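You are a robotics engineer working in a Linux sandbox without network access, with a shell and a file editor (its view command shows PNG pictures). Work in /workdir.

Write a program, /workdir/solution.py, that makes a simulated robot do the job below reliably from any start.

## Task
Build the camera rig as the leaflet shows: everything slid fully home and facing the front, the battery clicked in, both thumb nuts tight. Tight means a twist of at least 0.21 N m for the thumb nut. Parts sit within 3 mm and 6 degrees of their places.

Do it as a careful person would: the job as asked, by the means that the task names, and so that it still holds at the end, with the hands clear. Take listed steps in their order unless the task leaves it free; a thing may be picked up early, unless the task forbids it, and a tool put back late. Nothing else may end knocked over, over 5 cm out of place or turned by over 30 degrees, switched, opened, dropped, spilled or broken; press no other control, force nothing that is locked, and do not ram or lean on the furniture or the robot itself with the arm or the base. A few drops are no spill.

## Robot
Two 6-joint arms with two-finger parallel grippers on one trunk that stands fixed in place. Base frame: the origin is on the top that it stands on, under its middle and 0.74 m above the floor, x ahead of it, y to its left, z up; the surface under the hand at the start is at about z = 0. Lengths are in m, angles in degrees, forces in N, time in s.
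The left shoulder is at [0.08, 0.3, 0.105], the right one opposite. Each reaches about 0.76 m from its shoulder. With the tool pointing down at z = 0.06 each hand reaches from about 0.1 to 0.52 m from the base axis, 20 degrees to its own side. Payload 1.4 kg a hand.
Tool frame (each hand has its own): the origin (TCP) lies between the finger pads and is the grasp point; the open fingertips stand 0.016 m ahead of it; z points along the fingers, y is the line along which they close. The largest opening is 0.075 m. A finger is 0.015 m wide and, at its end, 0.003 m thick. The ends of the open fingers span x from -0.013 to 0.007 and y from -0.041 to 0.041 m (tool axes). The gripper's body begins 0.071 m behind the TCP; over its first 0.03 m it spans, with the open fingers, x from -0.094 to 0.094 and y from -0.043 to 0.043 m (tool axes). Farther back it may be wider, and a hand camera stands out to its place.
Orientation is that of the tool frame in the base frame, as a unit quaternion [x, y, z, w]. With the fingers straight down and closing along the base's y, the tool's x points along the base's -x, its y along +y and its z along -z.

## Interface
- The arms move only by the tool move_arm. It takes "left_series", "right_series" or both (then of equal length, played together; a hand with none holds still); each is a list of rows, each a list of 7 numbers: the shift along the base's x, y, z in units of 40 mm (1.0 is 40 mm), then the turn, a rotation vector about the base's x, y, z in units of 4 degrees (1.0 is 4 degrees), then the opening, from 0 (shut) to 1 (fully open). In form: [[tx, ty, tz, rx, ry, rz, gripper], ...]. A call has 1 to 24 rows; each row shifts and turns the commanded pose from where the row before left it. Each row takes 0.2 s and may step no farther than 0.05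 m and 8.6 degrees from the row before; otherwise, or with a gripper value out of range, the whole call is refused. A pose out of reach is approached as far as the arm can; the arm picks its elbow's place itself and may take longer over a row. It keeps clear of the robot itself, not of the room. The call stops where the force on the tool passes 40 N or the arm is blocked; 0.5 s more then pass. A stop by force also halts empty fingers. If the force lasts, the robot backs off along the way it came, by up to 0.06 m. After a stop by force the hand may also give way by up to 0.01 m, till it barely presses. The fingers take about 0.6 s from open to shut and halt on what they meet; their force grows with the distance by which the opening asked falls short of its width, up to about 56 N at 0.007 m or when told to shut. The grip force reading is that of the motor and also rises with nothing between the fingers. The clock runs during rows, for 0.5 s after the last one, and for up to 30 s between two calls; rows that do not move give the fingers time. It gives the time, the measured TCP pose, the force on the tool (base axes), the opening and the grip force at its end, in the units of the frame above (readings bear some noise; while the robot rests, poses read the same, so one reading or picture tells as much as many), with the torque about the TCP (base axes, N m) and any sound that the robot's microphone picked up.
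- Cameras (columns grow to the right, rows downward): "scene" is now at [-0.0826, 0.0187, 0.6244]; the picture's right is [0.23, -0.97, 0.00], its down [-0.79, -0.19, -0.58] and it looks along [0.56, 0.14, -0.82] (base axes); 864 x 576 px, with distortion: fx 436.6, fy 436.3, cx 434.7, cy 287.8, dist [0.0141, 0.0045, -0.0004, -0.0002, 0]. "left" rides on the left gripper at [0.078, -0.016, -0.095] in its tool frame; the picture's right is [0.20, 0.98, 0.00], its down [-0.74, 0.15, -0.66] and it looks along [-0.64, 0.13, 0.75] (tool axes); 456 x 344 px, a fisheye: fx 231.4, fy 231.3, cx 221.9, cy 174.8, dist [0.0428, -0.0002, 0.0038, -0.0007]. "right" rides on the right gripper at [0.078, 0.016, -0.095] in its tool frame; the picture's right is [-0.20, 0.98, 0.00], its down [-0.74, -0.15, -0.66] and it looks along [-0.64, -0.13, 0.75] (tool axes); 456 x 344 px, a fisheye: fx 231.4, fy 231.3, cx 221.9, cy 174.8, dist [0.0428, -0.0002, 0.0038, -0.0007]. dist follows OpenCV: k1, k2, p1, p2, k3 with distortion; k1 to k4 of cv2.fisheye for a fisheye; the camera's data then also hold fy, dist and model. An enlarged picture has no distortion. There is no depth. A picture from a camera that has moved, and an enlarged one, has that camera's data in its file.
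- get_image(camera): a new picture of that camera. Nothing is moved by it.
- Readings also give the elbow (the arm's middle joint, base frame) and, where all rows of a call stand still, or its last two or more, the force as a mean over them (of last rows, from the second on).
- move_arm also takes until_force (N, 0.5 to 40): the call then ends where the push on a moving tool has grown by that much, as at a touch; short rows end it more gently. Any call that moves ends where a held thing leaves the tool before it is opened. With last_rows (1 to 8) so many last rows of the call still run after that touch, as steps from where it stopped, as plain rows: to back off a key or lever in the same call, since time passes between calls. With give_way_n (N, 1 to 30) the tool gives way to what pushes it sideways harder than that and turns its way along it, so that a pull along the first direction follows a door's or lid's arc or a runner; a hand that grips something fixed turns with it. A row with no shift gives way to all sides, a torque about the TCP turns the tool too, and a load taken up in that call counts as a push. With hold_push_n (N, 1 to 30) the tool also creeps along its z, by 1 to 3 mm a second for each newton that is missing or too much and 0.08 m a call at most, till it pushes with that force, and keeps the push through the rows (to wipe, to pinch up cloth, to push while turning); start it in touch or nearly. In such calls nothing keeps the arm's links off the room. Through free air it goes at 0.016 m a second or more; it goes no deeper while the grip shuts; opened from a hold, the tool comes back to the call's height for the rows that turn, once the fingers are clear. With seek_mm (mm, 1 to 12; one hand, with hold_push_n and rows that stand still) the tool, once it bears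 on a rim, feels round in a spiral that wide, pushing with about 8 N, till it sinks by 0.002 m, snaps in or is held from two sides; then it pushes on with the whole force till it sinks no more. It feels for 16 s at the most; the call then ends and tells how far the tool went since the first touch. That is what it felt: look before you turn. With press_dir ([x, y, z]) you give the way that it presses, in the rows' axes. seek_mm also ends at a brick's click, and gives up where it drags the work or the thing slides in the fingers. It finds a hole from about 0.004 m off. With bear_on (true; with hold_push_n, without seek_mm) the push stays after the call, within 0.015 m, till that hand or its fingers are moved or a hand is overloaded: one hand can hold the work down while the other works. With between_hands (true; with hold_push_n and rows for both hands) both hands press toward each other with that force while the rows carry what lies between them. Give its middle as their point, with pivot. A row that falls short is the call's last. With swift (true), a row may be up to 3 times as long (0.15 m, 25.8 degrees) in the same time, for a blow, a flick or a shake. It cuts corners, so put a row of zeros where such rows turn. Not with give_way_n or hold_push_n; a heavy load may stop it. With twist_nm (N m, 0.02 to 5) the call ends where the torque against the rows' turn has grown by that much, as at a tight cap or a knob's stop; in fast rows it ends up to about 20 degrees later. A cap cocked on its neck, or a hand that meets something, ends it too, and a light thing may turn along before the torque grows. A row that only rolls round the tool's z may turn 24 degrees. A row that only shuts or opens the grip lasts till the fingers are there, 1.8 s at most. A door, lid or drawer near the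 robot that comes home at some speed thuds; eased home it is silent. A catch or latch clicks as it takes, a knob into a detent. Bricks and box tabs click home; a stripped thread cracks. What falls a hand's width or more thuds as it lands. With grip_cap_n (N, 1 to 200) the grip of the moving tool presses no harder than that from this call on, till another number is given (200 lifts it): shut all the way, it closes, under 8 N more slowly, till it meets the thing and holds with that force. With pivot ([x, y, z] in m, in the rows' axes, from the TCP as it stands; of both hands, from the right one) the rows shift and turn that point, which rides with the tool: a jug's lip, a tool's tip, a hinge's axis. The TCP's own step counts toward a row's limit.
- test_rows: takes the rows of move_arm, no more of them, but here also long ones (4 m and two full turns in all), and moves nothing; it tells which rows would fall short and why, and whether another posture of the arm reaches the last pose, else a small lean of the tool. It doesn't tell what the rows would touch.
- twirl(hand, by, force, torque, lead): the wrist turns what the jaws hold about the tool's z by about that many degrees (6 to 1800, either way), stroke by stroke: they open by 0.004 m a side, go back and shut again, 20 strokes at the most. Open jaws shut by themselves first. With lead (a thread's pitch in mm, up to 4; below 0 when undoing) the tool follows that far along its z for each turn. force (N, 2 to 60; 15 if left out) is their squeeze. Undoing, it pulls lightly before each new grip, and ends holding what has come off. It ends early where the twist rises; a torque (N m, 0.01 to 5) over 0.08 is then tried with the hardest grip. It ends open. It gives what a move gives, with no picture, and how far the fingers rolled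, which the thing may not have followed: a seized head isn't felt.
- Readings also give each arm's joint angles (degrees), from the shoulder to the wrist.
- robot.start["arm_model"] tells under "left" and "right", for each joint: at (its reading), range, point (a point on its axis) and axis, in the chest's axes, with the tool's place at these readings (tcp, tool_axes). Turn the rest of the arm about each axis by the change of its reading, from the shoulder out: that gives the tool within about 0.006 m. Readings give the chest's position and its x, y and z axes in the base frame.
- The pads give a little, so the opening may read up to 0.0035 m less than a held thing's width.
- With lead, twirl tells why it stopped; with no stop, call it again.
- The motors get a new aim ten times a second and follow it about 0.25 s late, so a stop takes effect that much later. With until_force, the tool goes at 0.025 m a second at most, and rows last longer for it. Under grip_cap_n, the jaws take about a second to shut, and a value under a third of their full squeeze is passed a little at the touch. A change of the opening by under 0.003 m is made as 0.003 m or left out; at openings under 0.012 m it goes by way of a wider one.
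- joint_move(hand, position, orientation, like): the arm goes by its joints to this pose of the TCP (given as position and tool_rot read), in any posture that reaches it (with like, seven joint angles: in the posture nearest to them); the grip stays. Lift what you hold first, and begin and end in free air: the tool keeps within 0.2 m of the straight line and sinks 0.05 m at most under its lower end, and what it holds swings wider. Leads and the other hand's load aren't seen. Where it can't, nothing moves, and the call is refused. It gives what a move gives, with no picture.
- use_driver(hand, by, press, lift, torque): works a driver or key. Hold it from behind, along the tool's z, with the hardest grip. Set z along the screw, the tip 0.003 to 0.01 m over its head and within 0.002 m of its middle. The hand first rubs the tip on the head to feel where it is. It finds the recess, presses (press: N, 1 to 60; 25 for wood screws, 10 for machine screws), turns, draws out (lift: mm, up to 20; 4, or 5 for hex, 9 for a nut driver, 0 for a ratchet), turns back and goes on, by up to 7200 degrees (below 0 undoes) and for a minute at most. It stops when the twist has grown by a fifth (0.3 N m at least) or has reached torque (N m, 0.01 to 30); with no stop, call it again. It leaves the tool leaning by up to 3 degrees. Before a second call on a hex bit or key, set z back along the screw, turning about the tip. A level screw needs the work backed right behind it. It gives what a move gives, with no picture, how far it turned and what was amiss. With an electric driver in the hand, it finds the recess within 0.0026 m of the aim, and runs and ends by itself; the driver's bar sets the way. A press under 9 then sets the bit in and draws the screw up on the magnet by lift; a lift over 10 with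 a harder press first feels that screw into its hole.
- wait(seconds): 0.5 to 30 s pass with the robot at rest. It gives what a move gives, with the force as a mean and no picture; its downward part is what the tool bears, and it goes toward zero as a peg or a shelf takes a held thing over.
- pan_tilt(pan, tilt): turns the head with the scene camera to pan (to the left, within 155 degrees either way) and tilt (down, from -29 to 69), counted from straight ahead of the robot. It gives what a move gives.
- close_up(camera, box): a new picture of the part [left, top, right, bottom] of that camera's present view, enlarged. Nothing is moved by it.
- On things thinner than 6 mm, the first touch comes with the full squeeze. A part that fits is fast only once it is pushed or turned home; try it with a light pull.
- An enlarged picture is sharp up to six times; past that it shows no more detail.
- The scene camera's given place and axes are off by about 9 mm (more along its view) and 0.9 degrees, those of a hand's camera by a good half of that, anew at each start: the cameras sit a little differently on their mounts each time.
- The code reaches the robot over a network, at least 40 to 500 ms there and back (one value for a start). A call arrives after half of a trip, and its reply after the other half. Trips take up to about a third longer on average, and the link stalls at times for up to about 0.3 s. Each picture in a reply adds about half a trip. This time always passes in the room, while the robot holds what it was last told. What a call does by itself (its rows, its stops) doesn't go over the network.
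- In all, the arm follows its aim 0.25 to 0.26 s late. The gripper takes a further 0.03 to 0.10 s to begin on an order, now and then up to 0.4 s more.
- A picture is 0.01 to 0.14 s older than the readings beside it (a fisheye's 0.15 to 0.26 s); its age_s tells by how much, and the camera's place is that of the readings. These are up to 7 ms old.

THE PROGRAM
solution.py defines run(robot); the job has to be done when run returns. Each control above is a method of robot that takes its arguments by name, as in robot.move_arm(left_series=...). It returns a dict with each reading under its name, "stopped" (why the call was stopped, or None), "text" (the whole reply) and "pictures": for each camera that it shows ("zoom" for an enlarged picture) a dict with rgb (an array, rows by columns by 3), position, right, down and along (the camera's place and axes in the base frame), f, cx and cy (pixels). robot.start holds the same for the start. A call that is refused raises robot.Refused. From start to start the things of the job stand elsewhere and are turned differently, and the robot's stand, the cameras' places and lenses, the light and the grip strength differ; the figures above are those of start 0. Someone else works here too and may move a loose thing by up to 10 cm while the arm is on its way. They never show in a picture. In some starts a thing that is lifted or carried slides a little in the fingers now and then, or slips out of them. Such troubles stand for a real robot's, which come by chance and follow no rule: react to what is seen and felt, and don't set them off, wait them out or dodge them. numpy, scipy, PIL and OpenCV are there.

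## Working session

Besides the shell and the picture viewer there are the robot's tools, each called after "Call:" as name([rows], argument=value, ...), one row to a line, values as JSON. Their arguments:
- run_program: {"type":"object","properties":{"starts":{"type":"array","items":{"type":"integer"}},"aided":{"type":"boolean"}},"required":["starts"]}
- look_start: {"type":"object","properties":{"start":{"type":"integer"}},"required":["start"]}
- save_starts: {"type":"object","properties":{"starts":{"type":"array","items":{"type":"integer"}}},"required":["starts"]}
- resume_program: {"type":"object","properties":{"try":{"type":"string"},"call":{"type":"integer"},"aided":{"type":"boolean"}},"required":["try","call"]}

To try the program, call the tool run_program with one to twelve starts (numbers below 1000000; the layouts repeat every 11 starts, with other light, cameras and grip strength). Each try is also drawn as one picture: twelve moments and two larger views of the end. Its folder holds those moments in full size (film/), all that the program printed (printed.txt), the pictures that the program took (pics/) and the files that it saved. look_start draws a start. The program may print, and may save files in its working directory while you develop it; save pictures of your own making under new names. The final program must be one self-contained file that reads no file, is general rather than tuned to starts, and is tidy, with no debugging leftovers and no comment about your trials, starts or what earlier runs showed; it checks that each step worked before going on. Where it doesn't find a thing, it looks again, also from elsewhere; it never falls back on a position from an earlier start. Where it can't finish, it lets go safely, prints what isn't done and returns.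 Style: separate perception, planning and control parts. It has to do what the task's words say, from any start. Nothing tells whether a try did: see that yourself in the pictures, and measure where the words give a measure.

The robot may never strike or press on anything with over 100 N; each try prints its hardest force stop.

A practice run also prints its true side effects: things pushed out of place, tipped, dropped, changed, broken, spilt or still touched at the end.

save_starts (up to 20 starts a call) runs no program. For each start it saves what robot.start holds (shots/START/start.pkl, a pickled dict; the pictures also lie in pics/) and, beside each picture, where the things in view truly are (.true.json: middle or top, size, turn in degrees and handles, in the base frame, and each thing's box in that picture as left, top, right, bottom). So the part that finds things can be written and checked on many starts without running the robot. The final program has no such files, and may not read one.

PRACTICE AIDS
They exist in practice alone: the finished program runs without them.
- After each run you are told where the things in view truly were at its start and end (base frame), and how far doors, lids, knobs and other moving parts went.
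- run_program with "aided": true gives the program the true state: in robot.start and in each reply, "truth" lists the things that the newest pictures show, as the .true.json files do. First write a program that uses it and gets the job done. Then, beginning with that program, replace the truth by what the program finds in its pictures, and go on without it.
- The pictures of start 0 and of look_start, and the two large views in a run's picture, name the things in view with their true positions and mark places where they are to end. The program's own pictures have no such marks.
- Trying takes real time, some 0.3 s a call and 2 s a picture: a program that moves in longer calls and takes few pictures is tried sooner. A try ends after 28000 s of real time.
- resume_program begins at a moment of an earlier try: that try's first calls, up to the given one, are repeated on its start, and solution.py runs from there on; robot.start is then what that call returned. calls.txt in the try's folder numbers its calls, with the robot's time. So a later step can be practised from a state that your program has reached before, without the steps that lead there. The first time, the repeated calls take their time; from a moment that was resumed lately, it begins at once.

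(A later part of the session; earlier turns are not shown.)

```bash
cd /workdir && cat src/h_grasps.py
```

```text
# =====================================================================================
# Planning: grasps, and the way from where a thing lies to where it belongs
# =====================================================================================

class Pinch(NamedTuple):
    """Two opposite spots of a thing (mm): their middle, their line and distance, and how far the tips pass them."""
    centre: tuple
    axis: np.ndarray
    width: float
    cost: float = 0.0
    over: float = 7.0

    def contact(self):
        """The middle of the pinch in the tool's axes."""
        return np.array([1.75 - 0.45 * self.over, 0, 16 - self.over]) * MM

    def opening(self):
        return min(WIDEST, (self.width + 24) * MM)

    def tool(self, angle, side, skew=np.eye(3)):
        y = side * self.axis
        z = rot(self.axis * angle * DEG) @ unit(np.cross(self.axis, Z if abs(self.axis[2]) < 0.9 else X))
        return pose(np.array(self.centre) * MM, skew @ np.column_stack([np.cross(y, z), y, z])) @ pose(-self.contact())


class Grasp(NamedTuple):
    """The tool's pose in a thing's axes. A skewed grasp does not meet the thing's faces squarely."""
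    tool: np.ndarray
    pinch: Pinch
    cost: float
    skewed: bool = False

    def pads(self):
        return self.tool @ pose(self.pinch.contact())

    def width(self):
        return self.pinch.width * MM

    def fills(self, opening):
        """Whether fingers that are shut to this opening have the thing between them."""
        return max(self.width() - 8 * MM, 0.3 * self.width()) < opening < self.width() + 5 * MM


def spins(axis, centre, count):
    centre = pose(np.array(centre) * MM)
    return np.array([centre @ turn(axis, 2 * math.pi * i / count) @ inv(centre) for i in range(count)])


def finger_points(opening, step=3 * MM):
    return np.vstack([finger.skin(step).reshape(-1, 3) + side * opening / 2 * Y for side, finger in zip(SIDES, FINGERS)])


class Handling:
    """How one kind of thing is taken: its mass, its squeeze, its symmetries, and how it may be put down."""

    def __init__(self, kind, mass, squeeze, pinches, symmetries=np.eye(4)[None], rests=(np.eye(3),)):
        self.kind, self.model, self.mass, self.squeeze = kind, MODELS[kind], mass, squeeze
        self.pinches, self.symmetries, self.rests = pinches, symmetries, rests
        self.round = unit(rotvec(symmetries[1, :3, :3])) if len(symmetries) > 2 else np.zeros(3)
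        self._square = None

    def clears(self, T, points, gap):
        points = apply(T, points)
        points = points[self.model.box_distance(points) < gap * MM]
        return not len(points) or self.model.distance(points).min() > gap * MM

    def admits(self, pinch):
        """A test whether only the pads touch the thing in a grasp, and nothing does on the way in."""
        closed, opened = finger_points((pinch.width + 3) * MM), finger_points(pinch.opening())
        opened = np.vstack([opened - back * Z for back in (0, 0.012, 0.025)])
        palms = np.vstack([palm.skin(14 * MM) for palm in PALMS.values()]).reshape(-1, 3)
        return lambda square, T: self.clears(square, closed, 0.7) and self.clears(T, opened, 2) and self.clears(T, palms, 6)

    def square_grasps(self):
        if self._square is None:
            self._square = []
            for pinch in self.pinches:
                admits, step = self.admits(pinch), 5 if len(self.pinches) == 1 else 10
                tools = [pinch.tool(angle, side) for angle in range(0, 360, step) for side in SIDES]
                self._square += [Grasp(T, pinch, pinch.cost) for T in tools if admits(T, T)]
        return self._square

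    def awkward_grasps(self, arms, T):
        """Skewed and in-between grasps that reach the thing at this pose."""
        found = []
        for pinch in self.pinches:
            admits, skews = self.admits(pinch), (0,) if self.round.any() else (0, -8, 8, -16, 16, -24, 24)
            choices = list(itertools.product(range(0, 360, 5), SIDES, skews))
            tools = np.array([pinch.tool(angle, side, rot(T[2, :3] * skew * DEG)) for angle, side, skew in choices])
            room = np.max([arm.posture_for(T @ self.symmetries[:, None] @ tools, True)[1].max(0) for arm in arms], axis=0)
            found += [Grasp(tool, pinch, pinch.cost + abs(skew) / 12, abs(skew) > 10)
                      for tool, (angle, side, skew), fits in zip(tools, choices, room > 2.5 * DEG)
                      if fits and admits(pinch.tool(angle, side), tool)]
        return found


LYING = rot(-90 * DEG * X)
HANDLINGS = {handling.kind: handling for handling in (
    Handling("camera", 0.23, 56, [Pinch((0, -15, 39.5), X, 44.2, over=5), Pinch((0, -32, 39.5), X, 40, 0.8, 4),
                                 *[Pinch((side * 38, 16, 60), Y, 40, 1.0, 5) for side in SIDES]]),
    Handling("battery", 0.03, 40, [Pinch((0, 0, 37.5), X, 34, over=3), Pinch((0, 0, 37), Y, 16, 0.5, 4),
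                                   Pinch((0, 0, 21), X, 34, 0.3, 3)], spins(Z, (0, 0, 0), 2), (np.eye(3), LYING)),
    Handling("hood", 0.03, 40, [Pinch((0, 0, 25), X, 56), Pinch((0, 0, 38), X, 56, 0.4, 5), Pinch((0, 0, 12), X, 56, 0.4, 5),
                                Pinch((0, 0, 25), Z, 50, 0.2),
                                *[Pinch((side * 26, 0, 38), Y, 30, 1.0, 4) for side in SIDES]], spins(Y, (0, 0, 25), 2)),
    Handling("grip", 0.05, 56, [Pinch((0, 0, 48), X, 29, 0, 9), Pinch((0, 0, 65), X, 29, 0.1, 9),
                                Pinch((0, 0, 89), X, 29, 0.5, 6)], spins(Z, (0, 0, 0), 24)),
    Handling("bar", 0.15, 56, [Pinch((0, 11, 7.5), Y, 32, over=1.5),
                               *[Pinch((side * 45, -16, 7.5), X, 31, 0.3, 1.5) for side in SIDES]]),
    Handling("nut", 0.03, 56, [Pinch((0, 0, 11), X, 28.4, over=4)], spins(Z, (0, 0, 0), 24)),
    Handling("light", 0.06, 56, [Pinch((0, 0, 45), X, 58, 0.2), Pinch((0, 0, 30), X, 58), Pinch((0, 4.3, 52), Y, 18.3, 1.0),
                                 *[Pinch((side * 25, 0, 48), Y, 27, 1.0, 3) for side in SIDES]]),
    Handling("microphone", 0.05, 56, [Pinch((0, 6.4, 34), X, 27, over=6), Pinch((0, -15, 34), X, 18.2, 0.4, 6),
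                                      Pinch((0, 27, 34), X, 20.4, 0.6, 6), Pinch((0, -31, 34), X, 18.2, 0.8, 6)]),
    Handling("filter", 0.01, 30, [Pinch((0, 0, 54), X, 26, over=4), Pinch((0, 0, 53), Y, 4.2, 0.2, 3),
                                  *[Pinch((0, side * 0.9, 27), X, 50, 0.5, 1) for side in SIDES]],
             spins(Z, (0, 0, 0), 2), ()),
    Handling("windshield", 0.005, 3, [Pinch((0, -10, 15.5), X, 31.4, over=7)], spins(Y, (0, 0, 15.5), 24)))}


class Joint(NamedTuple):
    """Where a thing belongs on its host (mm), the way that it goes in, and how far from there it first meets it.

    Its tips have to find the host, it takes the forces (N), and the last stretch needs a latch pressed or a thread turned.
    """
    name: str
    kind: str
    host: str
    seat: tuple
    way: np.ndarray
    travel: float
    tips: tuple
    forces: tuple
    shoe: bool = False
    last_stretch: float = 0.0

    def at(self, short, above=0.0):
        """The thing's pose on its host when it is so far (m) short of its seat."""
        return pose(np.array(self.seat) * MM - short * self.way + above * Z)

    def entry(self, gap):
        travel = self.travel * MM
        return self.at(travel, gap) if self.shoe else self.at(travel + gap)

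    def symmetry_toward(self, T):
        """The symmetry that turns a thing with this pose on its host the nearest to its seat."""
        symmetries = HANDLINGS[self.kind].symmetries
        return symmetries[np.trace(T @ symmetries, axis1=1, axis2=2).argmax()]


FOOT = ((0, 0, 0),)
LIGHTLY, FIRMLY = (2.5, 3.5, 4), (3, 6, 9)
JOINTS = (
    Joint("camera", "camera", "stand", (0, -11, 40), Y, 46, ((0, 16, 0),), FIRMLY, shoe=True),
    Joint("battery", "battery", "camera", (27.8, 16, 42), -Z, 27.5, ((-12, 0, 0), (12, 0, 0)), FIRMLY, last_stretch=10),
    Joint("hood", "hood", "camera", (0, -37, 14.5), Y, 16.5, ((0, 14.5, 25),), FIRMLY),
    Joint("left grip", "grip", "stand", (-105, 5, 40), -Z, 124, FOOT, FIRMLY),
    Joint("right grip", "grip", "stand", (105, 5, 40), -Z, 124, FOOT, FIRMLY),
    Joint("top bar", "bar", "stand", (0, -6, 135), -Z, 29, ((-105, 11, 0), (105, 11, 0)), FIRMLY),
    Joint("left nut", "nut", "stand", (-105, 5, 147), -Z, 17, FOOT, LIGHTLY, last_stretch=7),
    Joint("right nut", "nut", "stand", (105, 5, 147), -Z, 17, FOOT, LIGHTLY, last_stretch=7),
    Joint("light", "light", "bar", (-45, 10.1, 12), Y, 25, ((0, 1.7, 0),), LIGHTLY, shoe=True),
    Joint("microphone", "microphone", "bar", (45, 6.0, 12), Y, 25, ((0, 5.8, 0),), LIGHTLY, shoe=True),
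    Joint("filter", "filter", "light", (0, -7.2, 20.3), -Z, 39, ((-18, 0, 0), (18, 0, 0)), LIGHTLY),
    Joint("windshield", "windshield", "microphone", (0, -28, 18.5), Y, 40, ((0, 26, 15.5),), LIGHTLY))


def rest(kind, rotation=None):
    """A thing's pose on the table at the origin, with its middle above that."""
    model, T = MODELS[kind], pose(rotation=rotation)
    corners = apply(T, model.corners)
    lowest = min([apply(T, block.corners)[:, 2].min() for block in model.blocks]
                 + [apply(T, [drum.start, drum.end])[:, 2].min() - drum.radius * np.linalg.norm(np.cross(T[2, :3], drum.axis))
                    for drum in model.drums])
    return shift(*(-(corners.min(0) + corners.max(0))[:2] / 2), -lowest) @ T


def lift_of(arm, kind, T):
    """The shift that takes a thing off the table: far out it also comes nearer, beside an arm's mount it leaves that."""
    for mount in MOUNTS:
        if mount.box_distance(apply(T, MODELS[kind].corners)).min() < 0.01:
            return 0.025 * Z + 0.03 * unit((T[:3, 3] - mount.centre) * [1, 1, 0])
    out = (T[:3, 3] - arm.kinematics.base) * [1, 1, 0]
    far = 0.0 if kind == "filter" else np.clip((np.linalg.norm(out) - 0.5) / 0.1, 0, 1)
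    return (0.03 - 0.015 * far) * Z - 0.02 * far * unit(out)


def comfort(arm, tools):
    """The cost of a series of tool poses (first axis), by the room to the joints' ends and to a locked wrist."""
    q, room = arm.posture_for(tools, rough=True)
    room, locked = room.min(0), np.maximum(0, np.abs(q[..., 4]).max(0) / (25 * DEG) - 2)
    return np.where(room > 2.5 * DEG, 2 * np.maximum(0, 1 - room / (14 * DEG)) ** 2 + locked ** 2, np.inf)


def crowding(gap):
    return 2 * max(0.0, 1 - gap / (10 * MM)) ** 2 if gap > 1.5 * MM else np.inf


class Sites:
    """The costs of some grasps of a thing, for one arm, at some places. Room is checked only on demand."""

    def __init__(self, transfer, arm, paths, way=None):
        """The thing passes the poses of a path and is let go or taken at the last; without a way it is on the table."""
        self.transfer, self.arm, self.paths = transfer, arm, paths
        self.obstacles = transfer.world.obstacles_when_parked(arm, transfer.ignored)
        variants = transfer.variants
        self.costs = np.full((len(paths),) + variants.shape[:2], np.inf, np.float32)
        self.checked = np.zeros(self.costs.shape, bool)
        outline = np.vstack([finger_points(0.04, 0.02), PALMS[arm.hand].corners])
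        upright, above = None, None
        for i, path in enumerate(paths):
            if upright is None or not np.allclose(upright, path[-1, 2]):
                upright, tools = path[-1, 2], path[-1] @ variants
                above = np.nonzero((tools[..., 2, :3] @ outline.T).min(-1) + tools[..., 2, 3] > 0)
            tools = path[[0, -1], None] @ variants[above]
            aside = np.arccos(np.clip(tools[-1, :, :3, 2] @ (-Z if way is None else way), -1, 1))
            self.costs[i][above] = comfort(arm, tools) + transfer.base[above[0]] + aside ** 2 * (0.6 if way is None else 1.0)
        if way is not None:
            self.costs[:, [grasp.skewed for grasp in transfer.grasps]] = np.inf
        self.best = self.costs.min(2)

    def check(self, place, grasp):
        """Makes the cost of the cheapest variant a true one; tells whether it already was."""
        index = place, grasp, self.costs[place, grasp].argmin()
        if self.checked[index]:
            return True
        width, tools = self.transfer.grasps[grasp].width(), self.paths[place] @ self.transfer.variants[index[1:]]
        backing = np.array([tools[-1] @ shift(z=-back) for back in (0, 0.015, 0.03)])
        gap = FAR
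        for poses, opening in ((backing, min(width + 12 * MM, WIDEST)), (tools, width)):
            q, room = self.arm.posture_for(poses)
            if gap < MM or room.min() < DEG:
                gap = 0.0
            else:
                gap = min(gap, Space(self.arm, self.obstacles, self.transfer.world.wall, opening).clearance(q, 12 * MM).min())
        self.costs[index] += crowding(gap)
        self.checked[index], self.best[place, grasp] = True, self.costs[place, grasp].min()
        return False

    def symmetry(self, place, grasp):
        return self.transfer.handling.symmetries[self.costs[place, grasp].argmin()]

    def hold(self, place, grasp):
        return Hold(self.arm, self.transfer.grasps[grasp], self.symmetry(place, grasp))

    def sound(self, count):
        """Up to so many grasps, spread over all costs, that truly fit at the first place."""
        found = np.flatnonzero(np.isfinite(self.best[0]))
        found = found[np.argsort(self.best[0, found])][::len(found) // (8 * count) + 1]
        for grasp in found:
            while np.isfinite(self.best[0, grasp]) and not self.check(0, grasp):
                pass
        return sorted(found[np.isfinite(self.best[0, found])], key=lambda grasp: self.best[0, grasp])[:count]


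class Hold(NamedTuple):
    """An arm's grasp on one of a thing's symmetries."""
    arm: Arm
    grasp: Grasp
    symmetry: np.ndarray

    def tool(self):
        return self.symmetry @ self.grasp.tool


class Leg(NamedTuple):
    """One carry. The thing is picked and brought to a goal, where the other hand may take it, or else to its seat."""
    body: Body
    cost: float
    pick: Hold
    goal: np.ndarray = None
    taker: Hold = None
    seat_symmetry: np.ndarray = None


class Transfer:
    """Finds the cheapest way to carry a thing: put down and taken anew up to twice, or passed from hand to hand."""

    REGRASP, PASS = 2.0, 4.0

    def __init__(self, world, body, grasps=None, awkward=False, ignored=(), shunned=None):
        self.world, self.body, self.handling, self.ignored = world, body, HANDLINGS[body.kind], [body, *ignored]
        self.grasps = grasps or self.handling.square_grasps()
        if awkward:
            self.grasps = self.grasps + self.handling.awkward_grasps(world.arms, body.pose())
        self.random = np.random.default_rng(world.setbacks)
        self.base = np.array([grasp.cost for grasp in self.grasps])
        self.base += min(body.setbacks, 3) * 0.4 * self.random.uniform(size=len(self.grasps))
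        self.variants = self.handling.symmetries[None] @ np.array([grasp.tool for grasp in self.grasps])[:, None]
        self.picks, self.stages, self.shunned = self.on_table([body.pose()]), [], shunned

    def on_table(self, poses):
        return [Sites(self, arm, np.array([[pose(lift_of(arm, self.body.kind, T)) @ T, T] for T in poses]))
                for arm in self.world.arms]

    def at_seat(self, joint, host):
        shorts = np.linspace(joint.travel, joint.last_stretch, 2 + int(joint.travel / 25)) * MM
        path = host.pose() @ np.array([joint.entry(0.01)] + [joint.at(short) for short in shorts])
        return [Sites(self, arm, path[None], host.pose()[:3, :3] @ joint.way) for arm in self.world.arms]

    def free_spots(self):
        """Some places among the things where there is room to put one down."""
        world = self.world
        known = ConvexHull(world.on_table).equations
        grid = np.array([(x, y, 0.02) for x in np.arange(-0.2, 0.7, 0.025) for y in np.arange(-0.8, 0.8, 0.025)])
        grid = grid[(grid[:, :2] @ known[:, :2].T + known[:, 2]).max(1) < 0.02]
        gaps = [other.model.box_distance(apply(inv(other.pose()), grid)) for other in world.bodies if other is not self.body]
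        gaps.append(np.linalg.norm(grid, axis=1) - 0.06)
        if self.shunned is not None:
            gaps.append(np.linalg.norm(grid - self.shunned, axis=1) - 0.15)
        gaps = np.min(gaps, axis=0) - self.body.model.radius
        reaches = np.array([np.linalg.norm(grid - arm.kinematics.base, axis=1) for arm in world.arms])
        spots = []
        for stretch in (*np.abs(reaches - 0.32), np.abs(reaches.max(0) - 0.3)):
            worth = np.where((gaps > 0.012) & (reaches.min(0) > 0.17), np.minimum(gaps, 0.07) - 0.4 * stretch, -np.inf)
            for _ in range(3):
                if np.isfinite(worth.max()):
                    spots.append(grid[worth.argmax()])
                    worth[np.linalg.norm(grid - spots[-1], axis=1) < 0.08] = -np.inf
        return np.unique(np.array(spots).reshape(-1, 3), axis=0)

    def add_stages(self):
        poses = []
        for rotation in self.handling.rests:
            T = rest(self.body.kind, rotation)
            yaws = range(0, 1 if abs(T[2, :3] @ self.handling.round) > 0.9 else 360, 15)
            poses += [flat_pose(x, y, yaw * DEG) @ T for x, y, _ in self.free_spots() for yaw in yaws]
        self.stages = self.on_table(poses) if poses else []

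    def cheapest(self, ends, stops):
        """The cost and the sites of the best chain by the costs as they stand."""
        onward, resting = [np.array([sites.best.min(0) for sites in ends])], []
        middle = np.array([sites.best for sites in self.stages]) if stops else None
        for _ in range(stops):
            resting.append(middle + onward[-1][:, None])
            onward.append((middle + resting[-1].min((0, 2))[:, None]).min(1) + self.REGRASP)
        totals = np.array([sites.best[0] for sites in self.picks]) + np.array(onward)
        count, arm, grasp = np.unravel_index(totals.argmin(), totals.shape)
        chain = [(self.picks[arm], 0, grasp)]
        for costs in resting[:count][::-1]:
            place = (middle[arm, :, grasp] + costs.min((0, 2))).argmin()
            chain.append((self.stages[arm], place, grasp))
            arm, grasp = np.unravel_index(costs[:, place].argmin(), costs[:, place].shape)
            chain.append((self.stages[arm], place, grasp))
        return totals.min(), chain + [(ends[arm], ends[arm].best[:, grasp].argmin(), grasp)]

    def search(self, ends, stops):
        for _ in range(1500):
            cost, chain = self.cheapest(ends, stops)
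            if not np.isfinite(cost):
                break
            if all([sites.check(place, grasp) for sites, place, grasp in chain]):
                (pick, _, grasp), (sites, place, _) = chain[:2]
                leg = Leg(self.body, cost, pick.hold(0, grasp))
                if sites in self.stages:
                    return leg._replace(goal=sites.paths[place, -1] @ sites.symmetry(place, grasp))
                return leg._replace(seat_symmetry=sites.symmetry(place, grasp))
        return None

    def least(self, ends):
        """The cost of the cheapest single site."""
        while True:
            sites = min(ends, key=lambda sites: sites.best.min())
            place, grasp = np.unravel_index(sites.best.argmin(), sites.best.shape)
            if not np.isfinite(sites.best[place, grasp]) or sites.check(place, grasp):
                return sites.best[place, grasp]

    def from_hand_to_hand(self, seats):
        options = []
        for pick, seat in zip(self.picks, seats[::-1]):
            symmetries = self.handling.symmetries[::len(self.handling.symmetries) // 8 + 1]
            options += [(pick.best[0, first] + seat.best[0, second] + self.PASS, pick.hold(0, first),
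                         Hold(seat.arm, self.grasps[second], symmetry), seat.symmetry(0, second))
                        for first, second, symmetry in itertools.product(pick.sound(80), seat.sound(25), symmetries)]
        for cost, giver, taker, seat_symmetry in sorted(options, key=lambda option: option[0]):
            goal = meeting_place(self.world, self.body, giver, taker, self.random) if hands_agree(giver, taker) else None
            if goal is not None:
                return Leg(self.body, cost, giver, goal, taker, seat_symmetry)
        return None

    def to_seat(self, joint, host):
        seats = self.at_seat(joint, host)
        leg, bound = self.search(seats, 0), self.least(self.picks) + self.least(seats)
        if np.isfinite(bound) and (leg is None or leg.cost > bound + self.REGRASP + 0.5):
            self.add_stages()
            leg = self.search(seats, 2 if self.stages else 0)
        if np.isfinite(bound) and leg is None:
            leg = self.from_hand_to_hand(seats)
        return leg

    def aside(self):
        self.add_stages()
        return self.search(self.stages, 0) if self.stages else None


PASSING_ROOM = 8 * MM


def hands_agree(giver, taker):
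    """Whether one hand can come up to a thing and the other leave it without meeting."""
    between_tools = inv(giver.grasp.tool) @ taker.tool()
    if between_tools[2, 2] > 0.5:
        return False
    for holder, comer, T in ((giver, taker, between_tools), (taker, giver, inv(between_tools))):
        opening = min(comer.grasp.width() + PASSING_ROOM, WIDEST)
        points = np.vstack([finger_points(opening, 5 * MM), PALMS[comer.arm.hand].skin(14 * MM).reshape(-1, 3)])
        for back, gap in ((0, 3.5 * MM), (0.025, 8 * MM), (0.05, 0.018)):
            for model, local in holder.arm.hand_pieces(holder.grasp.width()):
                if distance_field(model, local)(apply(T, points - back * Z), gap).min() < gap:
                    return False
    return True


def meeting_place(world, body, giver, taker, random):
    """A pose in free air at which both hands can hold a thing."""
    places = np.tile(np.eye(4), (5000, 1, 1))
    places[:, :3, :3] = Rotation.from_quat(random.normal(size=(len(places), 4))).as_matrix()
    places[:, :3, 3] = random.uniform((0.15, -0.2, 0.15), (0.45, 0.2, 0.4), (len(places), 3))
    backing = np.array([shift(z=-back) for back in (0, 0.05)])[:, None]
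    tools = [places @ giver.grasp.tool @ backing, places @ taker.tool() @ backing]
    costs = comfort(giver.arm, tools[0]) + comfort(taker.arm, tools[1]) + places[:, 2, 3]
    for i in np.argsort(costs)[:min(25, (costs < 1.5).sum())]:
        postures = [hold.arm.posture_for(poses[:, i])[0] for hold, poses in zip((giver, taker), tools)]
        gaps = []
        for hold, q, other, other_q in zip((giver, taker), postures, (taker, giver), postures[::-1]):
            model, local = other.arm.link_piece(other_q[0])
            obstacles = world.things([body]) + [(model, other.arm.true_tool(other_q[0]) @ local)]
            gaps.append(Space(hold.arm, obstacles, world.wall, WIDEST).clearance(q).min())
        if min(gaps) > 0.035:
            return places[i]
    return None


def plan_leg(world, body, joint, host):
    """The next carry toward fitting a thing; it may be that of another thing which is in the way."""
    tight = 3.0
    transfer = Transfer(world, body)
    if transfer.least(transfer.picks) > tight:
        transfer = Transfer(world, body, awkward=True)
    cost = transfer.least(transfer.picks)
    if cost > tight:
        others = [other for other in world.loose() if other is not body]
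        for other in sorted(others, key=lambda other: np.linalg.norm(other.centre() - body.centre()))[:3]:
            freed = Transfer(world, body, awkward=True, ignored=[other])
            if freed.least(freed.picks) + 1 < cost:
                leg = Transfer(world, other, awkward=True, shunned=body.centre()).aside()
                if leg is not None:
                    return leg
    return transfer.to_seat(joint, host)


def plan_regrasp(world, body, joint, host):
    """A hold on a thing that is on its host but not yet home."""
    transfer = Transfer(world, body)
    seats = transfer.at_seat(joint, host)
    if not np.isfinite(transfer.least(seats)):
        return None
    sites = min(seats, key=lambda sites: sites.best.min())
    return sites.hold(0, sites.best[0].argmin())


def plan_set_down(world, arm):
    """A pose on the table to which an arm can bring its load as it holds it now."""
    body = arm.load
    transfer = Transfer(world, body, [body.grasp._replace(tool=inv(body.local))])
    transfer.add_stages()
    sites = [sites for sites in transfer.stages if sites.arm is arm]
    if not sites or not np.isfinite(transfer.least(sites)):
        return None
    place = sites[0].best[:, 0].argmin()
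    return sites[0].paths[place, -1] @ sites[0].symmetry(place, 0)


FINGERTIP = np.array([1.75, 0, 16]) * MM


def plan_press(world, body, point):
    """An arm, and the turn of its tool, with which the shut fingers can press down on a point."""
    choices = [(lean, rot(rot(Z * toward * DEG) @ Y * lean * DEG) @ rot(Z * roll * DEG) @ rot(math.pi * Y))
               for lean in range(0, 50, 10) for toward in range(0, 360 if lean else 1, 30) for roll in range(0, 360, 20)]
    tools = np.array([pose(point, rotation) @ pose(-FINGERTIP) for _, rotation in choices])
    paths = np.array([shift(z=-0.012) @ tools, shift(z=0.02) @ tools])
    options = []
    for arm in world.arms:
        q = arm.posture_for(paths[0])[0]
        costs = comfort(arm, paths) + np.array([(lean / 25) ** 2 for lean, _ in choices]) + 3 * np.abs(q[:, 4])
        space = Space(arm, world.obstacles_when_parked(arm, [body]), world.wall, 0.0)
        order = np.argsort(costs)[:np.isfinite(costs).sum()]
        free = (i for i in order if space.clearance(q[i:i + 1], 0.01)[0] > 6 * MM)
        options += [(costs[i], arm, tools[i, :3, :3]) for i in itertools.islice(free, 1)]
    return min(options, key=lambda option: option[0])[1:] if options else None


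STROKE_OPENING = 0.046


def plan_stroke(world, nut, axis):
    """An arm, a grasp, and the falling angles about an axis of the longest good stroke round a nut."""
    angles = -np.arange(0, 720, 6) * DEG
    turns = np.array([axis @ turn(Z, angle) for angle in angles[:60]])
    options = []
    for arm in world.arms:
        space = Space(arm, world.obstacles_when_parked(arm, [nut]), world.wall, STROKE_OPENING)
        for grasp in HANDLINGS["nut"].square_grasps():
            lean = math.acos(np.clip(-grasp.tool[2, 2], -1, 1)) / DEG
            if lean > 70 or grasp.tool[0, 1] < 0:
                continue
            q, room = arm.posture_for(np.array([turns, shift(z=-8 * MM) @ turns]) @ grasp.tool)
            fits = (room.min(0) > 6 * DEG) & (np.abs(q[0, :, 4]) < 65 * DEG)
            if fits.any():
                fits[fits] = space.clearance(q[1, fits], 0.01) > 2 * MM
            runs, count = ndimage.label(np.tile(fits, 2))
            run = max((np.flatnonzero(runs == i + 1) for i in range(count)), key=len, default=[])
            run = run[max(0, len(run) - 26) // 2:][:26]
            if len(run) > 4:
                options.append((6 * len(run) - 1.5 * lean, arm, grasp, angles[run]))
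    return max(options, key=lambda option: option[0])[1:] if options else None
```

```bash
cd /workdir && cat src/i_control.py
```

```text
# =====================================================================================
# Control: moving a soft arm with friction in its joints
# =====================================================================================

class Trouble(Exception):
    """A step did not work; it may be tried anew."""


class Driver:
    """Moves one arm. Postures are those that the joints should read; the commands lie beyond them.

    A small filter learns how far the robot's own aim lies from the reckoned one, the sag and the friction.
    """

    STIFFNESS = np.array([80.0, 80, 80, 5, 5, 5])
    FRICTION = np.array([0.25, 0.45, 0.55, 0.43, 0.4, 0.38]) * DEG
    SCATTER = np.array([0.12, 0.18, 0.18, 0.18, 0.12, 0.14]) * DEG
    AIM_DOUBT = np.diag(np.concatenate([spread_of(2.5, 0.5), np.zeros(12)]) ** 2)
    ROWS = 24

    def __init__(self, world, arm):
        self.world, self.robot, self.arm, self.kinematics = world, world.robot, arm, arm.kinematics
        self.command, self.opening, self.squeeze = arm.q.copy(), WIDEST, None
        self.lean, self.sag, self.friction = np.zeros(6), np.zeros(6), self.FRICTION.copy()
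        self.doubt = self.AIM_DOUBT + np.diag(np.concatenate([np.zeros(6), self.SCATTER, 0.2 * self.FRICTION]) ** 2)
        self.force, self.moment, self.heard = np.zeros(3), np.zeros(3), ""

    def rows(self, commands):
        """Rows of move_arm through some commanded postures, split where they are too long."""
        rows, before = [], self.kinematics.tool(self.command)
        for q in commands:
            q = np.clip(q, self.kinematics.low + 0.3 * DEG, self.kinematics.high - 0.3 * DEG)
            q[2] = max(q[2], 17 * DEG)
            distance, angle = pose_gap(before, self.kinematics.tool(q))
            count = int(max(distance / 0.045, angle / (7.5 * DEG))) + 1
            for T in self.kinematics.tool(np.linspace(self.command, q, count + 1)[1:]):
                rows.append([*(T[:3, 3] - before[:3, 3]) / 0.04, *rotvec(T[:3, :3] @ before[:3, :3].T) / (4 * DEG),
                             self.opening / WIDEST])
                before = T
            self.command = q
        return np.array(rows).tolist()

    def send(self, commands, **options):
        hand, rows = self.arm.hand, self.rows(commands)
        for first in range(0, len(rows), self.ROWS):
            reply = self.robot.move_arm(**{hand + "_series": rows[first:first + self.ROWS]}, **options)
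            self.world.read(reply)
            self.force, self.moment = np.array(reply[hand + "_contact_force"]), np.array(reply[hand + "_ft_torque"])
            self.heard += "".join(line for line in reply["text"].split("\n") if line.startswith("heard"))
            if reply["stopped"] or "out of reach" in reply["text"]:
                self.command, self.lean = self.arm.q.copy(), np.zeros(6)
                self.doubt += 2 * self.AIM_DOUBT
                raise Trouble(f"the {hand} arm was stopped: {reply['stopped'] or 'out of reach'}")
            if self.arm.load is not None and not self.arm.load.grasp.fills(self.arm.width):
                raise Trouble(f"the {self.arm.load.kind} has slipped")

    def give(self, q, force, point):
        """How far the commands must lie beyond a posture for the hand to exert a force at a point of the tool."""
        lever = self.kinematics.tool(q)[:3, :3] @ point
        return self.kinematics.jacobian(q).T @ np.concatenate([force, np.cross(lever, force)]) / self.STIFFNESS

    def bearing(self, q):
        """The part of the command that carries the load."""
        load = self.arm.load
        if load is None:
            return self.sag
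        return self.sag + self.give(q, 9.81 * HANDLINGS[load.kind].mass * Z, apply(load.local, load.model.centre))

    def commands(self, postures):
        found, before = [], self.arm.q
        for q in postures:
            self.lean = np.clip(self.lean + (q - before) / (0.15 * DEG), -1, 1)
            found.append(q + self.lean * self.friction + self.bearing(q))
            before = q
        return found

    def learn(self, start):
        """Takes in where the joints have come to rest in free air."""
        q, axes = self.arm.q, np.eye(6)
        axes[3:, 3:] = self.kinematics.tool(q)[:3, :3]
        slopes = np.hstack([np.linalg.solve(self.kinematics.jacobian(q), axes), np.eye(6), np.diag(self.lean)])
        sliding = (np.abs(self.lean) > 0.99) & (np.abs(q - start) > 0.1 * DEG)
        noise = np.diag(np.where(sliding, self.SCATTER, self.friction) ** 2)
        miss = self.command - self.lean * self.friction - self.bearing(q) - q
        if miss @ np.linalg.solve(slopes @ self.doubt @ slopes.T + noise, miss) > 40:
            self.doubt += self.AIM_DOUBT
        gain = self.doubt @ slopes.T @ np.linalg.inv(slopes @ self.doubt @ slopes.T + noise)
        step = gain @ miss
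        self.doubt -= gain @ slopes @ self.doubt
        self.command = self.command - slopes[:, :6] @ step[:6]
        self.sag, self.friction = self.sag + step[6:12], self.friction + step[12:]

    def forget(self, travel):
        """The sag that was learnt in one place holds less in the next."""
        keep = np.ones(18)
        keep[6:12] = math.exp(-travel / 0.12 - 0.05)
        self.sag = self.sag * keep[6:12]
        self.doubt = self.doubt * np.outer(keep, keep) + np.diag((1 - keep ** 2) * np.tile(1.3 * self.SCATTER, 3) ** 2)

    def follow(self, postures, free=True):
        """Passes through postures, one a row; free tells that nothing is touched at the end."""
        start = self.arm.q
        if free:
            self.forget(stride(start, postures[-1]))
        commands = self.commands(postures)
        self.send(commands + commands[-1:])
        distance, angle = pose_gap(*self.kinematics.tool(np.array([postures[-1], self.arm.q])))
        if free and (distance > 0.025 or angle > 7 * DEG):
            self.doubt += 4 * self.AIM_DOUBT
            raise Trouble(f"the {self.arm.hand} arm has met something")
        if free:
            self.learn(start)

    def home_in(self, goal, onward, miss, tolerance):
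        """Comes up to a posture till miss() is small, each joint from the side that it will go on from."""
        run_up = np.where(onward < goal, -1, 1) * np.maximum(np.abs(onward - goal), 0.3 * DEG)
        for attempt in range(8):
            self.follow([goal - share * run_up for share in (0.7, 1, 1, 0.6, 0.3, 0.1, 0)], free=False)
            self.sag = self.sag + (0.8 if attempt < 2 else 0.55) * np.clip(goal - self.arm.q, -DEG, DEG)
            if miss() < tolerance * (1 + 0.1 * attempt):
                break

    def carry_on(self, changes):
        """Shifts the present command by some changes of posture, one a row."""
        commands = list(self.command + changes)
        self.send(commands + commands[-1:])

    def press(self, postures, force, point, ramp=2):
        """Passes through postures while the hand exerts a force (base axes) at a point of the tool."""
        postures = [postures[0]] * (ramp - 1) + list(postures)
        commands = [command + min(1, (i + 1) / ramp) * self.give(q, force, point)
                    for i, (q, command) in enumerate(zip(postures, self.commands(postures)))]
        self.send(commands + commands[-1:])

    def relax(self, rows=2):
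        """Takes the force off where the hand stands."""
        self.lean = np.zeros(6)
        easy = self.arm.q + self.bearing(self.arm.q)
        self.send([*np.linspace(self.command, easy, rows)[1:], easy])

    def posture(self, T):
        q, room = self.arm.posture_for(T)
        if np.min(room) < 0:
            raise Trouble(f"a pose is out of the {self.arm.hand} arm's reach")
        return q

    def first_free(self, tools):
        """The posture for the first of some tool poses that is within reach and has room, or else for the last."""
        q, room = self.arm.posture_for(np.array(tools))
        fitting = np.flatnonzero((room > 2 * DEG) & (self.space().clearance(q) > 5 * MM))
        return q[fitting[0]] if len(fitting) else self.posture(tools[-1])

    def postures_near(self, tools):
        """Postures for tool poses, kept within the joints' ranges."""
        q = self.arm.posture_for(np.array(tools))[0]
        return list(np.clip(q, self.kinematics.low + DEG, self.kinematics.high - DEG))

    def line(self, goal, step=8 * MM):
        """Postures along the straight way to a true tool pose."""
        start = self.arm.tool.pose()
        distance, angle = pose_gap(start, goal)
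        count = int(max(distance, 0.15 * angle) / step) + 1
        return self.posture(np.array([blend(start, goal, (i + 1) / count) for i in range(count)]))

    def glide(self, goal, step=8 * MM, free=True):
        self.follow(self.line(goal, step), free)

    def withdraw(self, offset):
        """Shifts the hand (base axes); where a joint is at its end, the hand leans instead."""
        postures, start = [self.arm.q], self.kinematics.tool(self.arm.q)
        for share in np.linspace(0, 1, int(np.linalg.norm(offset) / (6 * MM)) + 2)[1:]:
            postures.append(self.kinematics.nearest(pose(share * offset) @ start, postures[-1]))
        self.follow(postures[1:], free=False)

    def space(self):
        load = self.arm.load
        return Space(self.arm, self.world.obstacles(self.arm), self.world.wall,
                     self.opening if load is None else self.arm.width, None if load is None else (load.model, load.local))

    def travel(self, goal):
        """Goes through free space to a posture, the slower the nearer it is to something."""
        space = self.space()
        demands = [(0.025, 0.11)] * (self.arm.load is None) + [(0.025, 0.0), (0.01, 0.0)]
        way = next(filter(None, (Router(space, self.arm.q, goal, *demand).find() for demand in demands)), None)
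        if way is None:
            raise Trouble(f"there is no free way for the {self.arm.hand} arm")
        postures = []
        for a, b in zip(way, way[1:]):
            fine = between(a, b, 4 * MM)
            along = stride(a, fine)
            pace = np.clip(4 * MM + 0.7 * space.clearance(fine), 6 * MM, 0.04)
            pace[[0, -1]] = np.minimum(pace[[0, -1]], 0.01)
            pace = np.sqrt((pace ** 2 + 0.012 * np.abs(along[:, None] - along)).min(1))
            times = np.concatenate([[0], np.cumsum(np.diff(along) / pace[1:])])
            shares = np.interp(np.linspace(0, times[-1], int(times[-1]) + 2)[1:], times, np.linspace(0, 1, len(fine)))
            postures += list(a + shares[:, None] * (b - a))
        self.follow(postures)

    def shut(self, squeeze):
        options = {} if squeeze == self.squeeze else {"grip_cap_n": squeeze}
        self.opening, self.squeeze = 0.0, squeeze
        self.send([self.command] * 3, **options)

    def open(self, opening):
        self.opening = min(opening, WIDEST)
        self.follow([self.arm.q] * 3, free=False)

    def park(self):
        """Folds the arm away to its own side."""
        postures = np.array([self.arm.folded(swing) for swing in (110, 125, 95, 140)])
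        if stride(postures, self.arm.q).min() > 0.03:
            self.travel(postures[self.space().clearance(postures).argmax()])
```

```bash
cd /workdir && cat src/j_skills.py
```

```text
# =====================================================================================
# Control: taking, passing and putting down
# =====================================================================================

class Handler:
    """Takes things, passes them from hand to hand and puts them down."""

    def __init__(self, world):
        self.world = world
        self.drivers = {arm: Driver(world, arm) for arm in world.arms}

    def use(self, arm):
        """An arm's driver, once the other arm is out of its way."""
        self.drivers[self.world.other(arm)].park()
        return self.drivers[arm]

    def opening_for(self, body, hold):
        """The widest useful opening that the things round a grasp allow."""
        world, arm = self.world, hold.arm
        q = arm.posture_for(body.pose() @ hold.tool())[0][None]
        openings = [min(hold.grasp.width() + room * MM, WIDEST) for room in (24, 18, 12)]
        gaps = [Space(arm, world.obstacles(arm, [body]), world.wall, opening).clearance(q, 6 * MM)[0] for opening in openings]
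        return next(opening for opening, gap in zip(openings, gaps) if gap > gaps[-1] - MM)

    def reach(self, body, hold, opening, tolerance=1.5 * MM):
        """Brings the open fingers round a thing, steering by the hand's camera."""
        arm, driver = hold.arm, self.drivers[hold.arm]

        def aim(back):
            return body.pose() @ hold.tool() @ shift(z=-back)

        driver.opening = opening
        driver.travel(driver.first_free([aim(back) for back in (0.05, 0.04, 0.03)]))
        for back in (0.02, 0.0):
            body.loosen(spread_of([0.5, 0.5, 0.1], [0.1, 0.1, 0.5]), body.level_axes())
            if not self.world.look_at(arm.camera, body).good:
                body.astray = True
                raise Trouble(f"the {body.kind} is not where it was")
            driver.glide(aim(back), 6 * MM)
        for _ in range(2):
            if pose_gap(arm.tool.pose(), aim(0))[0] > tolerance:
                driver.glide(aim(0))

    def seize(self, body, hold):
        self.drivers[hold.arm].shut(HANDLINGS[body.kind].squeeze)
        if not hold.grasp.fills(hold.arm.width):
            raise Trouble(f"the fingers have missed the {body.kind}")

    def take(self, body, hold):
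        """The thing now rides in the fingers, which have centred it."""
        arm, grasp = hold.arm, hold.grasp
        body.relabel(hold.symmetry)
        body.attach(arm.tool)
        arm.load, body.grasp = body, grasp
        body.loosen(spread_of([0.7, 3, 0.7], np.array([3, 2, 3]) * (1 + 3 * grasp.skewed)), grasp.pads())
        body.expect(arm.tool, inv(grasp.tool), spread_of([50, 0.3, 50], np.array([1, 50, 1]) * (1 + 20 * grasp.skewed)), grasp.pads())

    def check_load(self, arm):
        """Looks how the load lies in the fingers."""
        body = arm.load
        if not (self.world.look_at(arm.camera, body).good or self.world.look_at(self.world.scene, body).good):
            raise Trouble(f"the {body.kind} does not lie in the fingers as it should")

    def pick(self, body, hold):
        driver = self.use(hold.arm)
        self.reach(body, hold, self.opening_for(body, hold))
        lift = lift_of(hold.arm, body.kind, body.pose())
        self.seize(body, hold)
        self.take(body, hold)
        driver.withdraw(lift)
        self.check_load(hold.arm)

    def open_hand(self, arm, parent, room=12 * MM):
        """Opens the fingers; the load stays on a parent from now on."""
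        body, opening = arm.load, arm.load.grasp.width() + room
        body.attach(parent)
        arm.load = body.grasp = None
        self.drivers[arm].open(opening)

    def back_off(self, arm):
        self.drivers[arm].withdraw(-0.035 * arm.tool.pose()[:3, 2])

    def put(self, arm, goal):
        driver, body = self.drivers[arm], arm.load
        driver.travel(driver.posture(arm.tool_for(pose(lift_of(arm, body.kind, goal)) @ goal)))
        self.check_load(arm)
        self.world.look_at(self.world.scene, body)
        driver.glide(arm.tool_for(shift(z=5 * MM) @ goal))
        driver.glide(arm.tool_for(shift(z=-2 * MM) @ goal), 2.5 * MM, free=False)
        driver.press([arm.q], -1.5 * Z, apply(body.local, body.model.centre))
        driver.relax()
        self.open_hand(arm, None)
        body.loosen(spread_of(2, 3), body.level_axes())
        body.expect(None, goal, spread_of([50, 50, 0.2], [0.2, 0.2, 50]), body.level_axes())
        self.back_off(arm)
        if not self.world.look_at(arm.camera, body).good:
            body.astray = True
            raise Trouble(f"the {body.kind} does not stand as it was put down")

    def hand_over(self, giver, goal, taker):
        body, driver = giver.load, self.drivers[giver]
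        driver.travel(driver.posture(giver.tool_for(goal)))
        self.check_load(giver)
        self.world.look_at(self.world.scene, body)
        self.reach(body, taker, min(taker.grasp.width() + PASSING_ROOM, WIDEST), MM)
        self.seize(body, taker)
        self.open_hand(giver, None, PASSING_ROOM)
        self.take(body, taker)
        self.back_off(giver)
        driver.park()
        self.check_load(taker.arm)

    def fetch(self, body, joint, host):
        """Gets a thing into a hand that can fit it; its axes are then those that it will have in its seat."""
        for _ in range(6):
            leg = plan_leg(self.world, body, joint, host)
            if leg is None:
                raise Trouble(f"no grasp takes the {body.kind} to its seat")
            self.pick(leg.body, leg.pick)
            if leg.taker is not None:
                self.hand_over(leg.pick.arm, leg.goal, leg.taker)
            elif leg.goal is not None:
                self.put(leg.pick.arm, leg.goal)
            if leg.seat_symmetry is not None:
                body.relabel(inv(leg.seat_symmetry))
                return (leg.taker or leg.pick).arm
        raise Trouble(f"the {body.kind} does not come into a fitting grasp")


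# =====================================================================================
# Control: fitting a thing to its host
# =====================================================================================

class Fitting:
    """One step of the leaflet."""

    DITHERS = [(0, 0), (0, 0), *[(radius * math.cos(2.4 * i), radius * math.sin(2.4 * i))
                                 for i, radius in enumerate(np.linspace(0.7, 2.0, 12) * MM)]]
    LATCH_FORCES = (27, 33, 39, 45, 52)
    PITCH, TIGHT = 1.25 * MM, 0.25

    def __init__(self, handler, joint, body, host):
        self.handler, self.world, self.joint, self.body, self.host = handler, handler.world, joint, body, host
        self.tips, self.stop = np.array(joint.tips) * MM, joint.last_stretch * MM
        self.arm = self.driver = None

    def misfit(self):
        """How far the thing is short of its seat, how far beside its way, and by how much it is turned."""
        handling, centre, T = HANDLINGS[self.body.kind], self.body.model.centre, self.body.pose_in(self.host)
        error = inv(self.joint.at(0)) @ T @ self.joint.symmetry_toward(T)
        offset, turned = apply(error, centre) - centre, rotvec(error[:3, :3])
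        return (-offset @ self.joint.way, np.linalg.norm(np.cross(offset, self.joint.way)),
                np.linalg.norm(turned - handling.round * (turned @ handling.round)))

    def short(self):
        return self.misfit()[0]

    def engaged(self):
        short, beside, turned = self.misfit()
        return -4 * MM < short < (self.joint.travel - 3) * MM and beside < 4 * MM and turned < 8 * DEG

    def seated(self, tolerance):
        short, beside, turned = self.misfit()
        return self.engaged() and short < tolerance and beside < 3 * MM and turned < 6 * DEG

    def aim(self, T):
        """The tool's pose that gives the thing a pose on its host."""
        return self.arm.tool_for(self.host.pose() @ T)

    def work_with(self, arm):
        self.arm, self.driver = arm, self.handler.use(arm)

    def study(self, radius):
        """Looks at the thing's tips and at its host, with the hand's camera and from the head."""
        bodies = self.world.family(self.host) + [self.body]
        for tip in self.tips if np.ptp(self.tips) > 0.1 else [self.tips.mean(0)]:
            for camera in (self.arm.camera, self.world.scene):
                self.world.look(camera, bodies, apply(self.body.pose(), tip), radius)

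    def inspect(self, cameras):
        """Looks how the thing sits now that it has been let go."""
        body = self.body
        body.loosen(spread_of(0.8 + 1.5 * np.abs(self.joint.way), 1.5), pose(body.model.centre))
        sightings = [self.world.look(camera, self.world.family(body), body.centre(), body.model.radius + 0.03)[body]
                     for camera in cameras]
        if not any(sighting.good for sighting in sightings):
            body.astray = True
            raise Trouble(f"the {self.joint.name} is not to be seen in its place")

    def approach(self):
        self.driver.travel(self.driver.first_free([self.aim(self.joint.entry(gap)) for gap in (0.022, 0.016, 0.01)]))
        self.handler.check_load(self.arm)
        self.world.look(self.arm.camera, self.world.family(self.host) + [self.body])
        self.study(0.06)
        self.driver.glide(self.aim(self.joint.entry(6 * MM)), 5 * MM)
        self.study(0.04)

    def push(self, postures, force, down=1.0):
        """Moves on while pushing along the way; a foot in a shoe is held down as well."""
        way = self.host.pose()[:3, :3] @ self.joint.way
        self.driver.press(postures, force * way - self.joint.shoe * down * Z, apply(self.body.local, self.tips.mean(0)))

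    def slide_to(self, short, down=1.0):
        self.push(self.driver.line(self.aim(self.joint.at(short)), 3.5 * MM), 0.5 + 0.4 * down * self.joint.shoe, down)

    def wiggle(self, force, down=1.0):
        middle = pose(apply(self.body.local, self.tips.mean(0)))
        angle = min(2 * DEG, 1.5 * MM / (np.ptp(self.tips[:, 0]) / 2 + MM))
        tools = [self.arm.tool.pose() @ middle @ turn(axis, side * angle) @ inv(middle)
                 for axis in self.body.local[:3, :3].T for side in (1, 1, -1, -1, 0)]
        self.push(self.driver.postures_near(tools), force, down)

    def try_mouth(self, dither, attempt):
        """Lines the tips up just before the host and tries once whether they go in."""
        joint, driver, travel = self.joint, self.driver, self.joint.travel * MM
        onward = -Z if joint.shoe else joint.way
        hover = pose(dither[0] * X + dither[1] * np.cross(onward, X) * (not joint.shoe)) @ joint.entry(2.5 * MM)

        def misses():
            return apply(self.body.pose_in(self.host), self.tips) - apply(hover, self.tips)

        goal, inside = driver.posture(np.array([self.aim(hover), self.aim(pose(8 * MM * onward) @ hover)]))
        driver.home_in(goal, inside, lambda: np.linalg.norm(np.cross(misses(), onward), axis=1).max(),
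                       (1.0 if joint.shoe else 0.45) * MM)
        depth = (4.5 if joint.shoe else 8.5) * MM - misses().mean(0) @ onward
        driver.carry_on(np.outer(np.linspace(0, depth / (8 * MM), 6)[1:], inside - goal))
        if not joint.shoe:
            return self.short() < travel - 3 * MM
        down = min(1.5 + attempt, 6)
        self.slide_to(travel - 0.011, down)
        if self.short() > travel - 7 * MM:
            self.wiggle(joint.forces[0], down)
        return self.short() < travel - 6 * MM

    def enter(self):
        for attempt, dither in enumerate(self.DITHERS[:7 if self.joint.shoe else None]):
            if self.try_mouth(dither, attempt):
                return
            if attempt % 3 == 0:
                self.study(0.04)
                if self.short() < (self.joint.travel - (7 if self.joint.shoe else 4)) * MM:
                    return
            self.draw_out(5 * MM)
            if attempt % 3 == 1:
                self.handler.check_load(self.arm)
                self.study(0.04)
        raise Trouble(f"the {self.joint.name} does not go in")

    def draw_out(self, gap):
        """Takes the thing back the way that it came."""
        stops = [self.joint.at(self.joint.travel * MM)] * self.joint.shoe + [self.joint.entry(gap)]
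        for T in stops:
            self.driver.glide(self.aim(T), 4 * MM, free=False)

    def advance(self):
        """Slides the thing on till it is home; where it sticks, it is rocked and pushed harder."""
        forces = list(self.joint.forces)
        while forces and self.short() > self.stop + MM:
            before = self.short()
            step = min(before - self.stop + 2 * MM, 0.025 if self.joint.way[2] else 0.012)
            self.slide_to(before - step)
            if before - self.short() < 0.35 * step and self.short() > self.stop + MM:
                self.wiggle(forces.pop(0))
        self.push([self.arm.q] * 2, self.joint.forces[0])
        self.driver.relax()

    def drive_home(self):
        body = self.body
        for _ in range(3):
            self.advance()
            body.loosen(0.2 * np.sqrt(np.diag(body.play())))
            self.world.look(self.arm.camera, self.world.family(self.host) + [body], body.centre(), body.model.radius + 0.02)
            if self.short() < self.stop + 2 * MM:
                break
        if self.short() > self.stop + 5 * MM:
            raise Trouble(f"the {self.joint.name} sticks on its way")
        self.release()
        self.inspect([self.arm.camera, self.world.scene])

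    def release(self):
        self.handler.open_hand(self.arm, self.host)
        self.body.joint = self.joint
        self.handler.back_off(self.arm)

    def regrasp(self):
        hold = plan_regrasp(self.world, self.body, self.joint, self.host)
        if hold is None:
            raise Trouble(f"no grasp reaches the {self.joint.name} where it sits")
        self.body.relabel(self.joint.symmetry_toward(self.body.pose_in(self.host)))
        self.work_with(hold.arm)
        self.handler.reach(self.body, hold, self.handler.opening_for(self.body, hold))
        self.handler.seize(self.body, hold)
        self.handler.take(self.body, hold)
        self.body.relabel(inv(hold.symmetry))

    def click(self):
        """Presses the thing into its latch with the shut fingers."""
        def top():
            return apply(self.body.pose(), self.body.model.high * Z)

        def aim(height):
            return pose(top() + height * Z, rotation) @ pose(-FINGERTIP)

        plan = plan_press(self.world, self.body, top())
        if plan is None:
            raise Trouble(f"no finger reaches the {self.joint.name}")
        arm, rotation = plan
        self.work_with(arm)
        driver = self.driver
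        driver.travel(driver.posture(aim(0.02)))
        self.world.look(arm.camera, self.world.family(self.body), self.body.centre(), 0.05)
        driver.shut(20)
        driver.glide(aim(5 * MM), 5 * MM)
        driver.glide(aim(-MM), 2 * MM, free=False)
        driver.heard = ""
        for force in self.LATCH_FORCES:
            driver.press([arm.q] * 2, -force * Z, FINGERTIP, 4 if force == self.LATCH_FORCES[0] else 1)
            if "snap" in driver.heard or "click" in driver.heard:
                break
        driver.relax(5)
        driver.withdraw(0.03 * Z)
        driver.open(WIDEST)
        self.body.nudge(np.concatenate([-self.short() * Z / 2, np.zeros(3)]))
        self.body.loosen(spread_of([0, 0, 5], 0))
        self.inspect([arm.camera, self.world.scene])

    def twist(self, axis):
        """The torque about an upright axis that the tool reads."""
        return (self.driver.moment + np.cross(self.arm.tool.pose()[:3, 3] - axis[:3, 3], self.driver.force))[2]

    def tighten(self):
        """Turns the nut down stroke by stroke, till two strokes running meet the torque."""
        def axis():
            return self.host.pose() @ self.joint.at(max(0.0, self.short()))

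        def arc():
            return self.driver.posture(np.array([axis() @ turn(Z, angle) @ grasp.tool for angle in angles]))

        def stroke(down):
            postures = arc()
            self.driver.press([*postures[1:], postures[-1]], -down * Z, grasp.pinch.contact())
            return self.twist(axis())

        body, plan = self.body, plan_stroke(self.world, self.body, axis())
        if plan is None:
            raise Trouble(f"no hand can turn the {self.joint.name}")
        arm, grasp, angles = plan
        self.work_with(arm)
        hold = Hold(arm, grasp, inv(body.pose()) @ axis() @ turn(Z, angles[0]))
        self.handler.reach(body, hold, STROKE_OPENING)
        idle, sinking, met = stroke(0.0), self.PITCH * np.ptp(angles) / (2 * math.pi), 0
        for count in range(int(2 * self.stop / sinking) + 4):
            self.driver.follow(arc()[-2::-1])
            if count % 3 == 0:
                body.loosen(spread_of([0.2, 0.2, 0.6], 0.3))
                self.world.look(arm.camera, [self.host, *self.world.of_kind("bar"), body], body.centre(), 0.04)
            self.handler.seize(body, hold)
            met = met + 1 if stroke(1.0) - idle > self.TIGHT else 0
            self.driver.relax()
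            self.driver.open(STROKE_OPENING)
            body.nudge(np.concatenate([-np.clip(self.short(), 0, sinking) * Z, np.zeros(3)]))
            if met == 2:
                break
        self.handler.back_off(arm)
        self.inspect([arm.camera, self.world.scene])
        if met < 2:
            raise Trouble(f"the {self.joint.name} does not get tight")

    def run(self, tolerance):
        """Does what is still to do of the step."""
        if not self.engaged():
            self.work_with(self.handler.fetch(self.body, self.joint, self.host))
            self.approach()
            self.enter()
            self.drive_home()
        if self.engaged() and self.short() > (self.stop + 4 * MM if self.stop else tolerance):
            self.regrasp()
            self.drive_home()
            tolerance = 3 * MM
        if self.engaged() and self.joint.kind == "battery" and self.short() > tolerance:
            self.click()
        if self.engaged() and self.joint.kind == "nut":
            self.tighten()
            tolerance = 3 * MM
        if not self.seated(tolerance):
            raise Trouble(f"the {self.joint.name} does not sit as it should")
        self.body.expect(self.host, self.joint.at(0) @ inv(self.joint.symmetry_toward(self.body.pose_in(self.host))),
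                         spread_of(0.7, 1.5 + 90 * np.abs(HANDLINGS[self.body.kind].round)), pose(self.body.model.centre))
```

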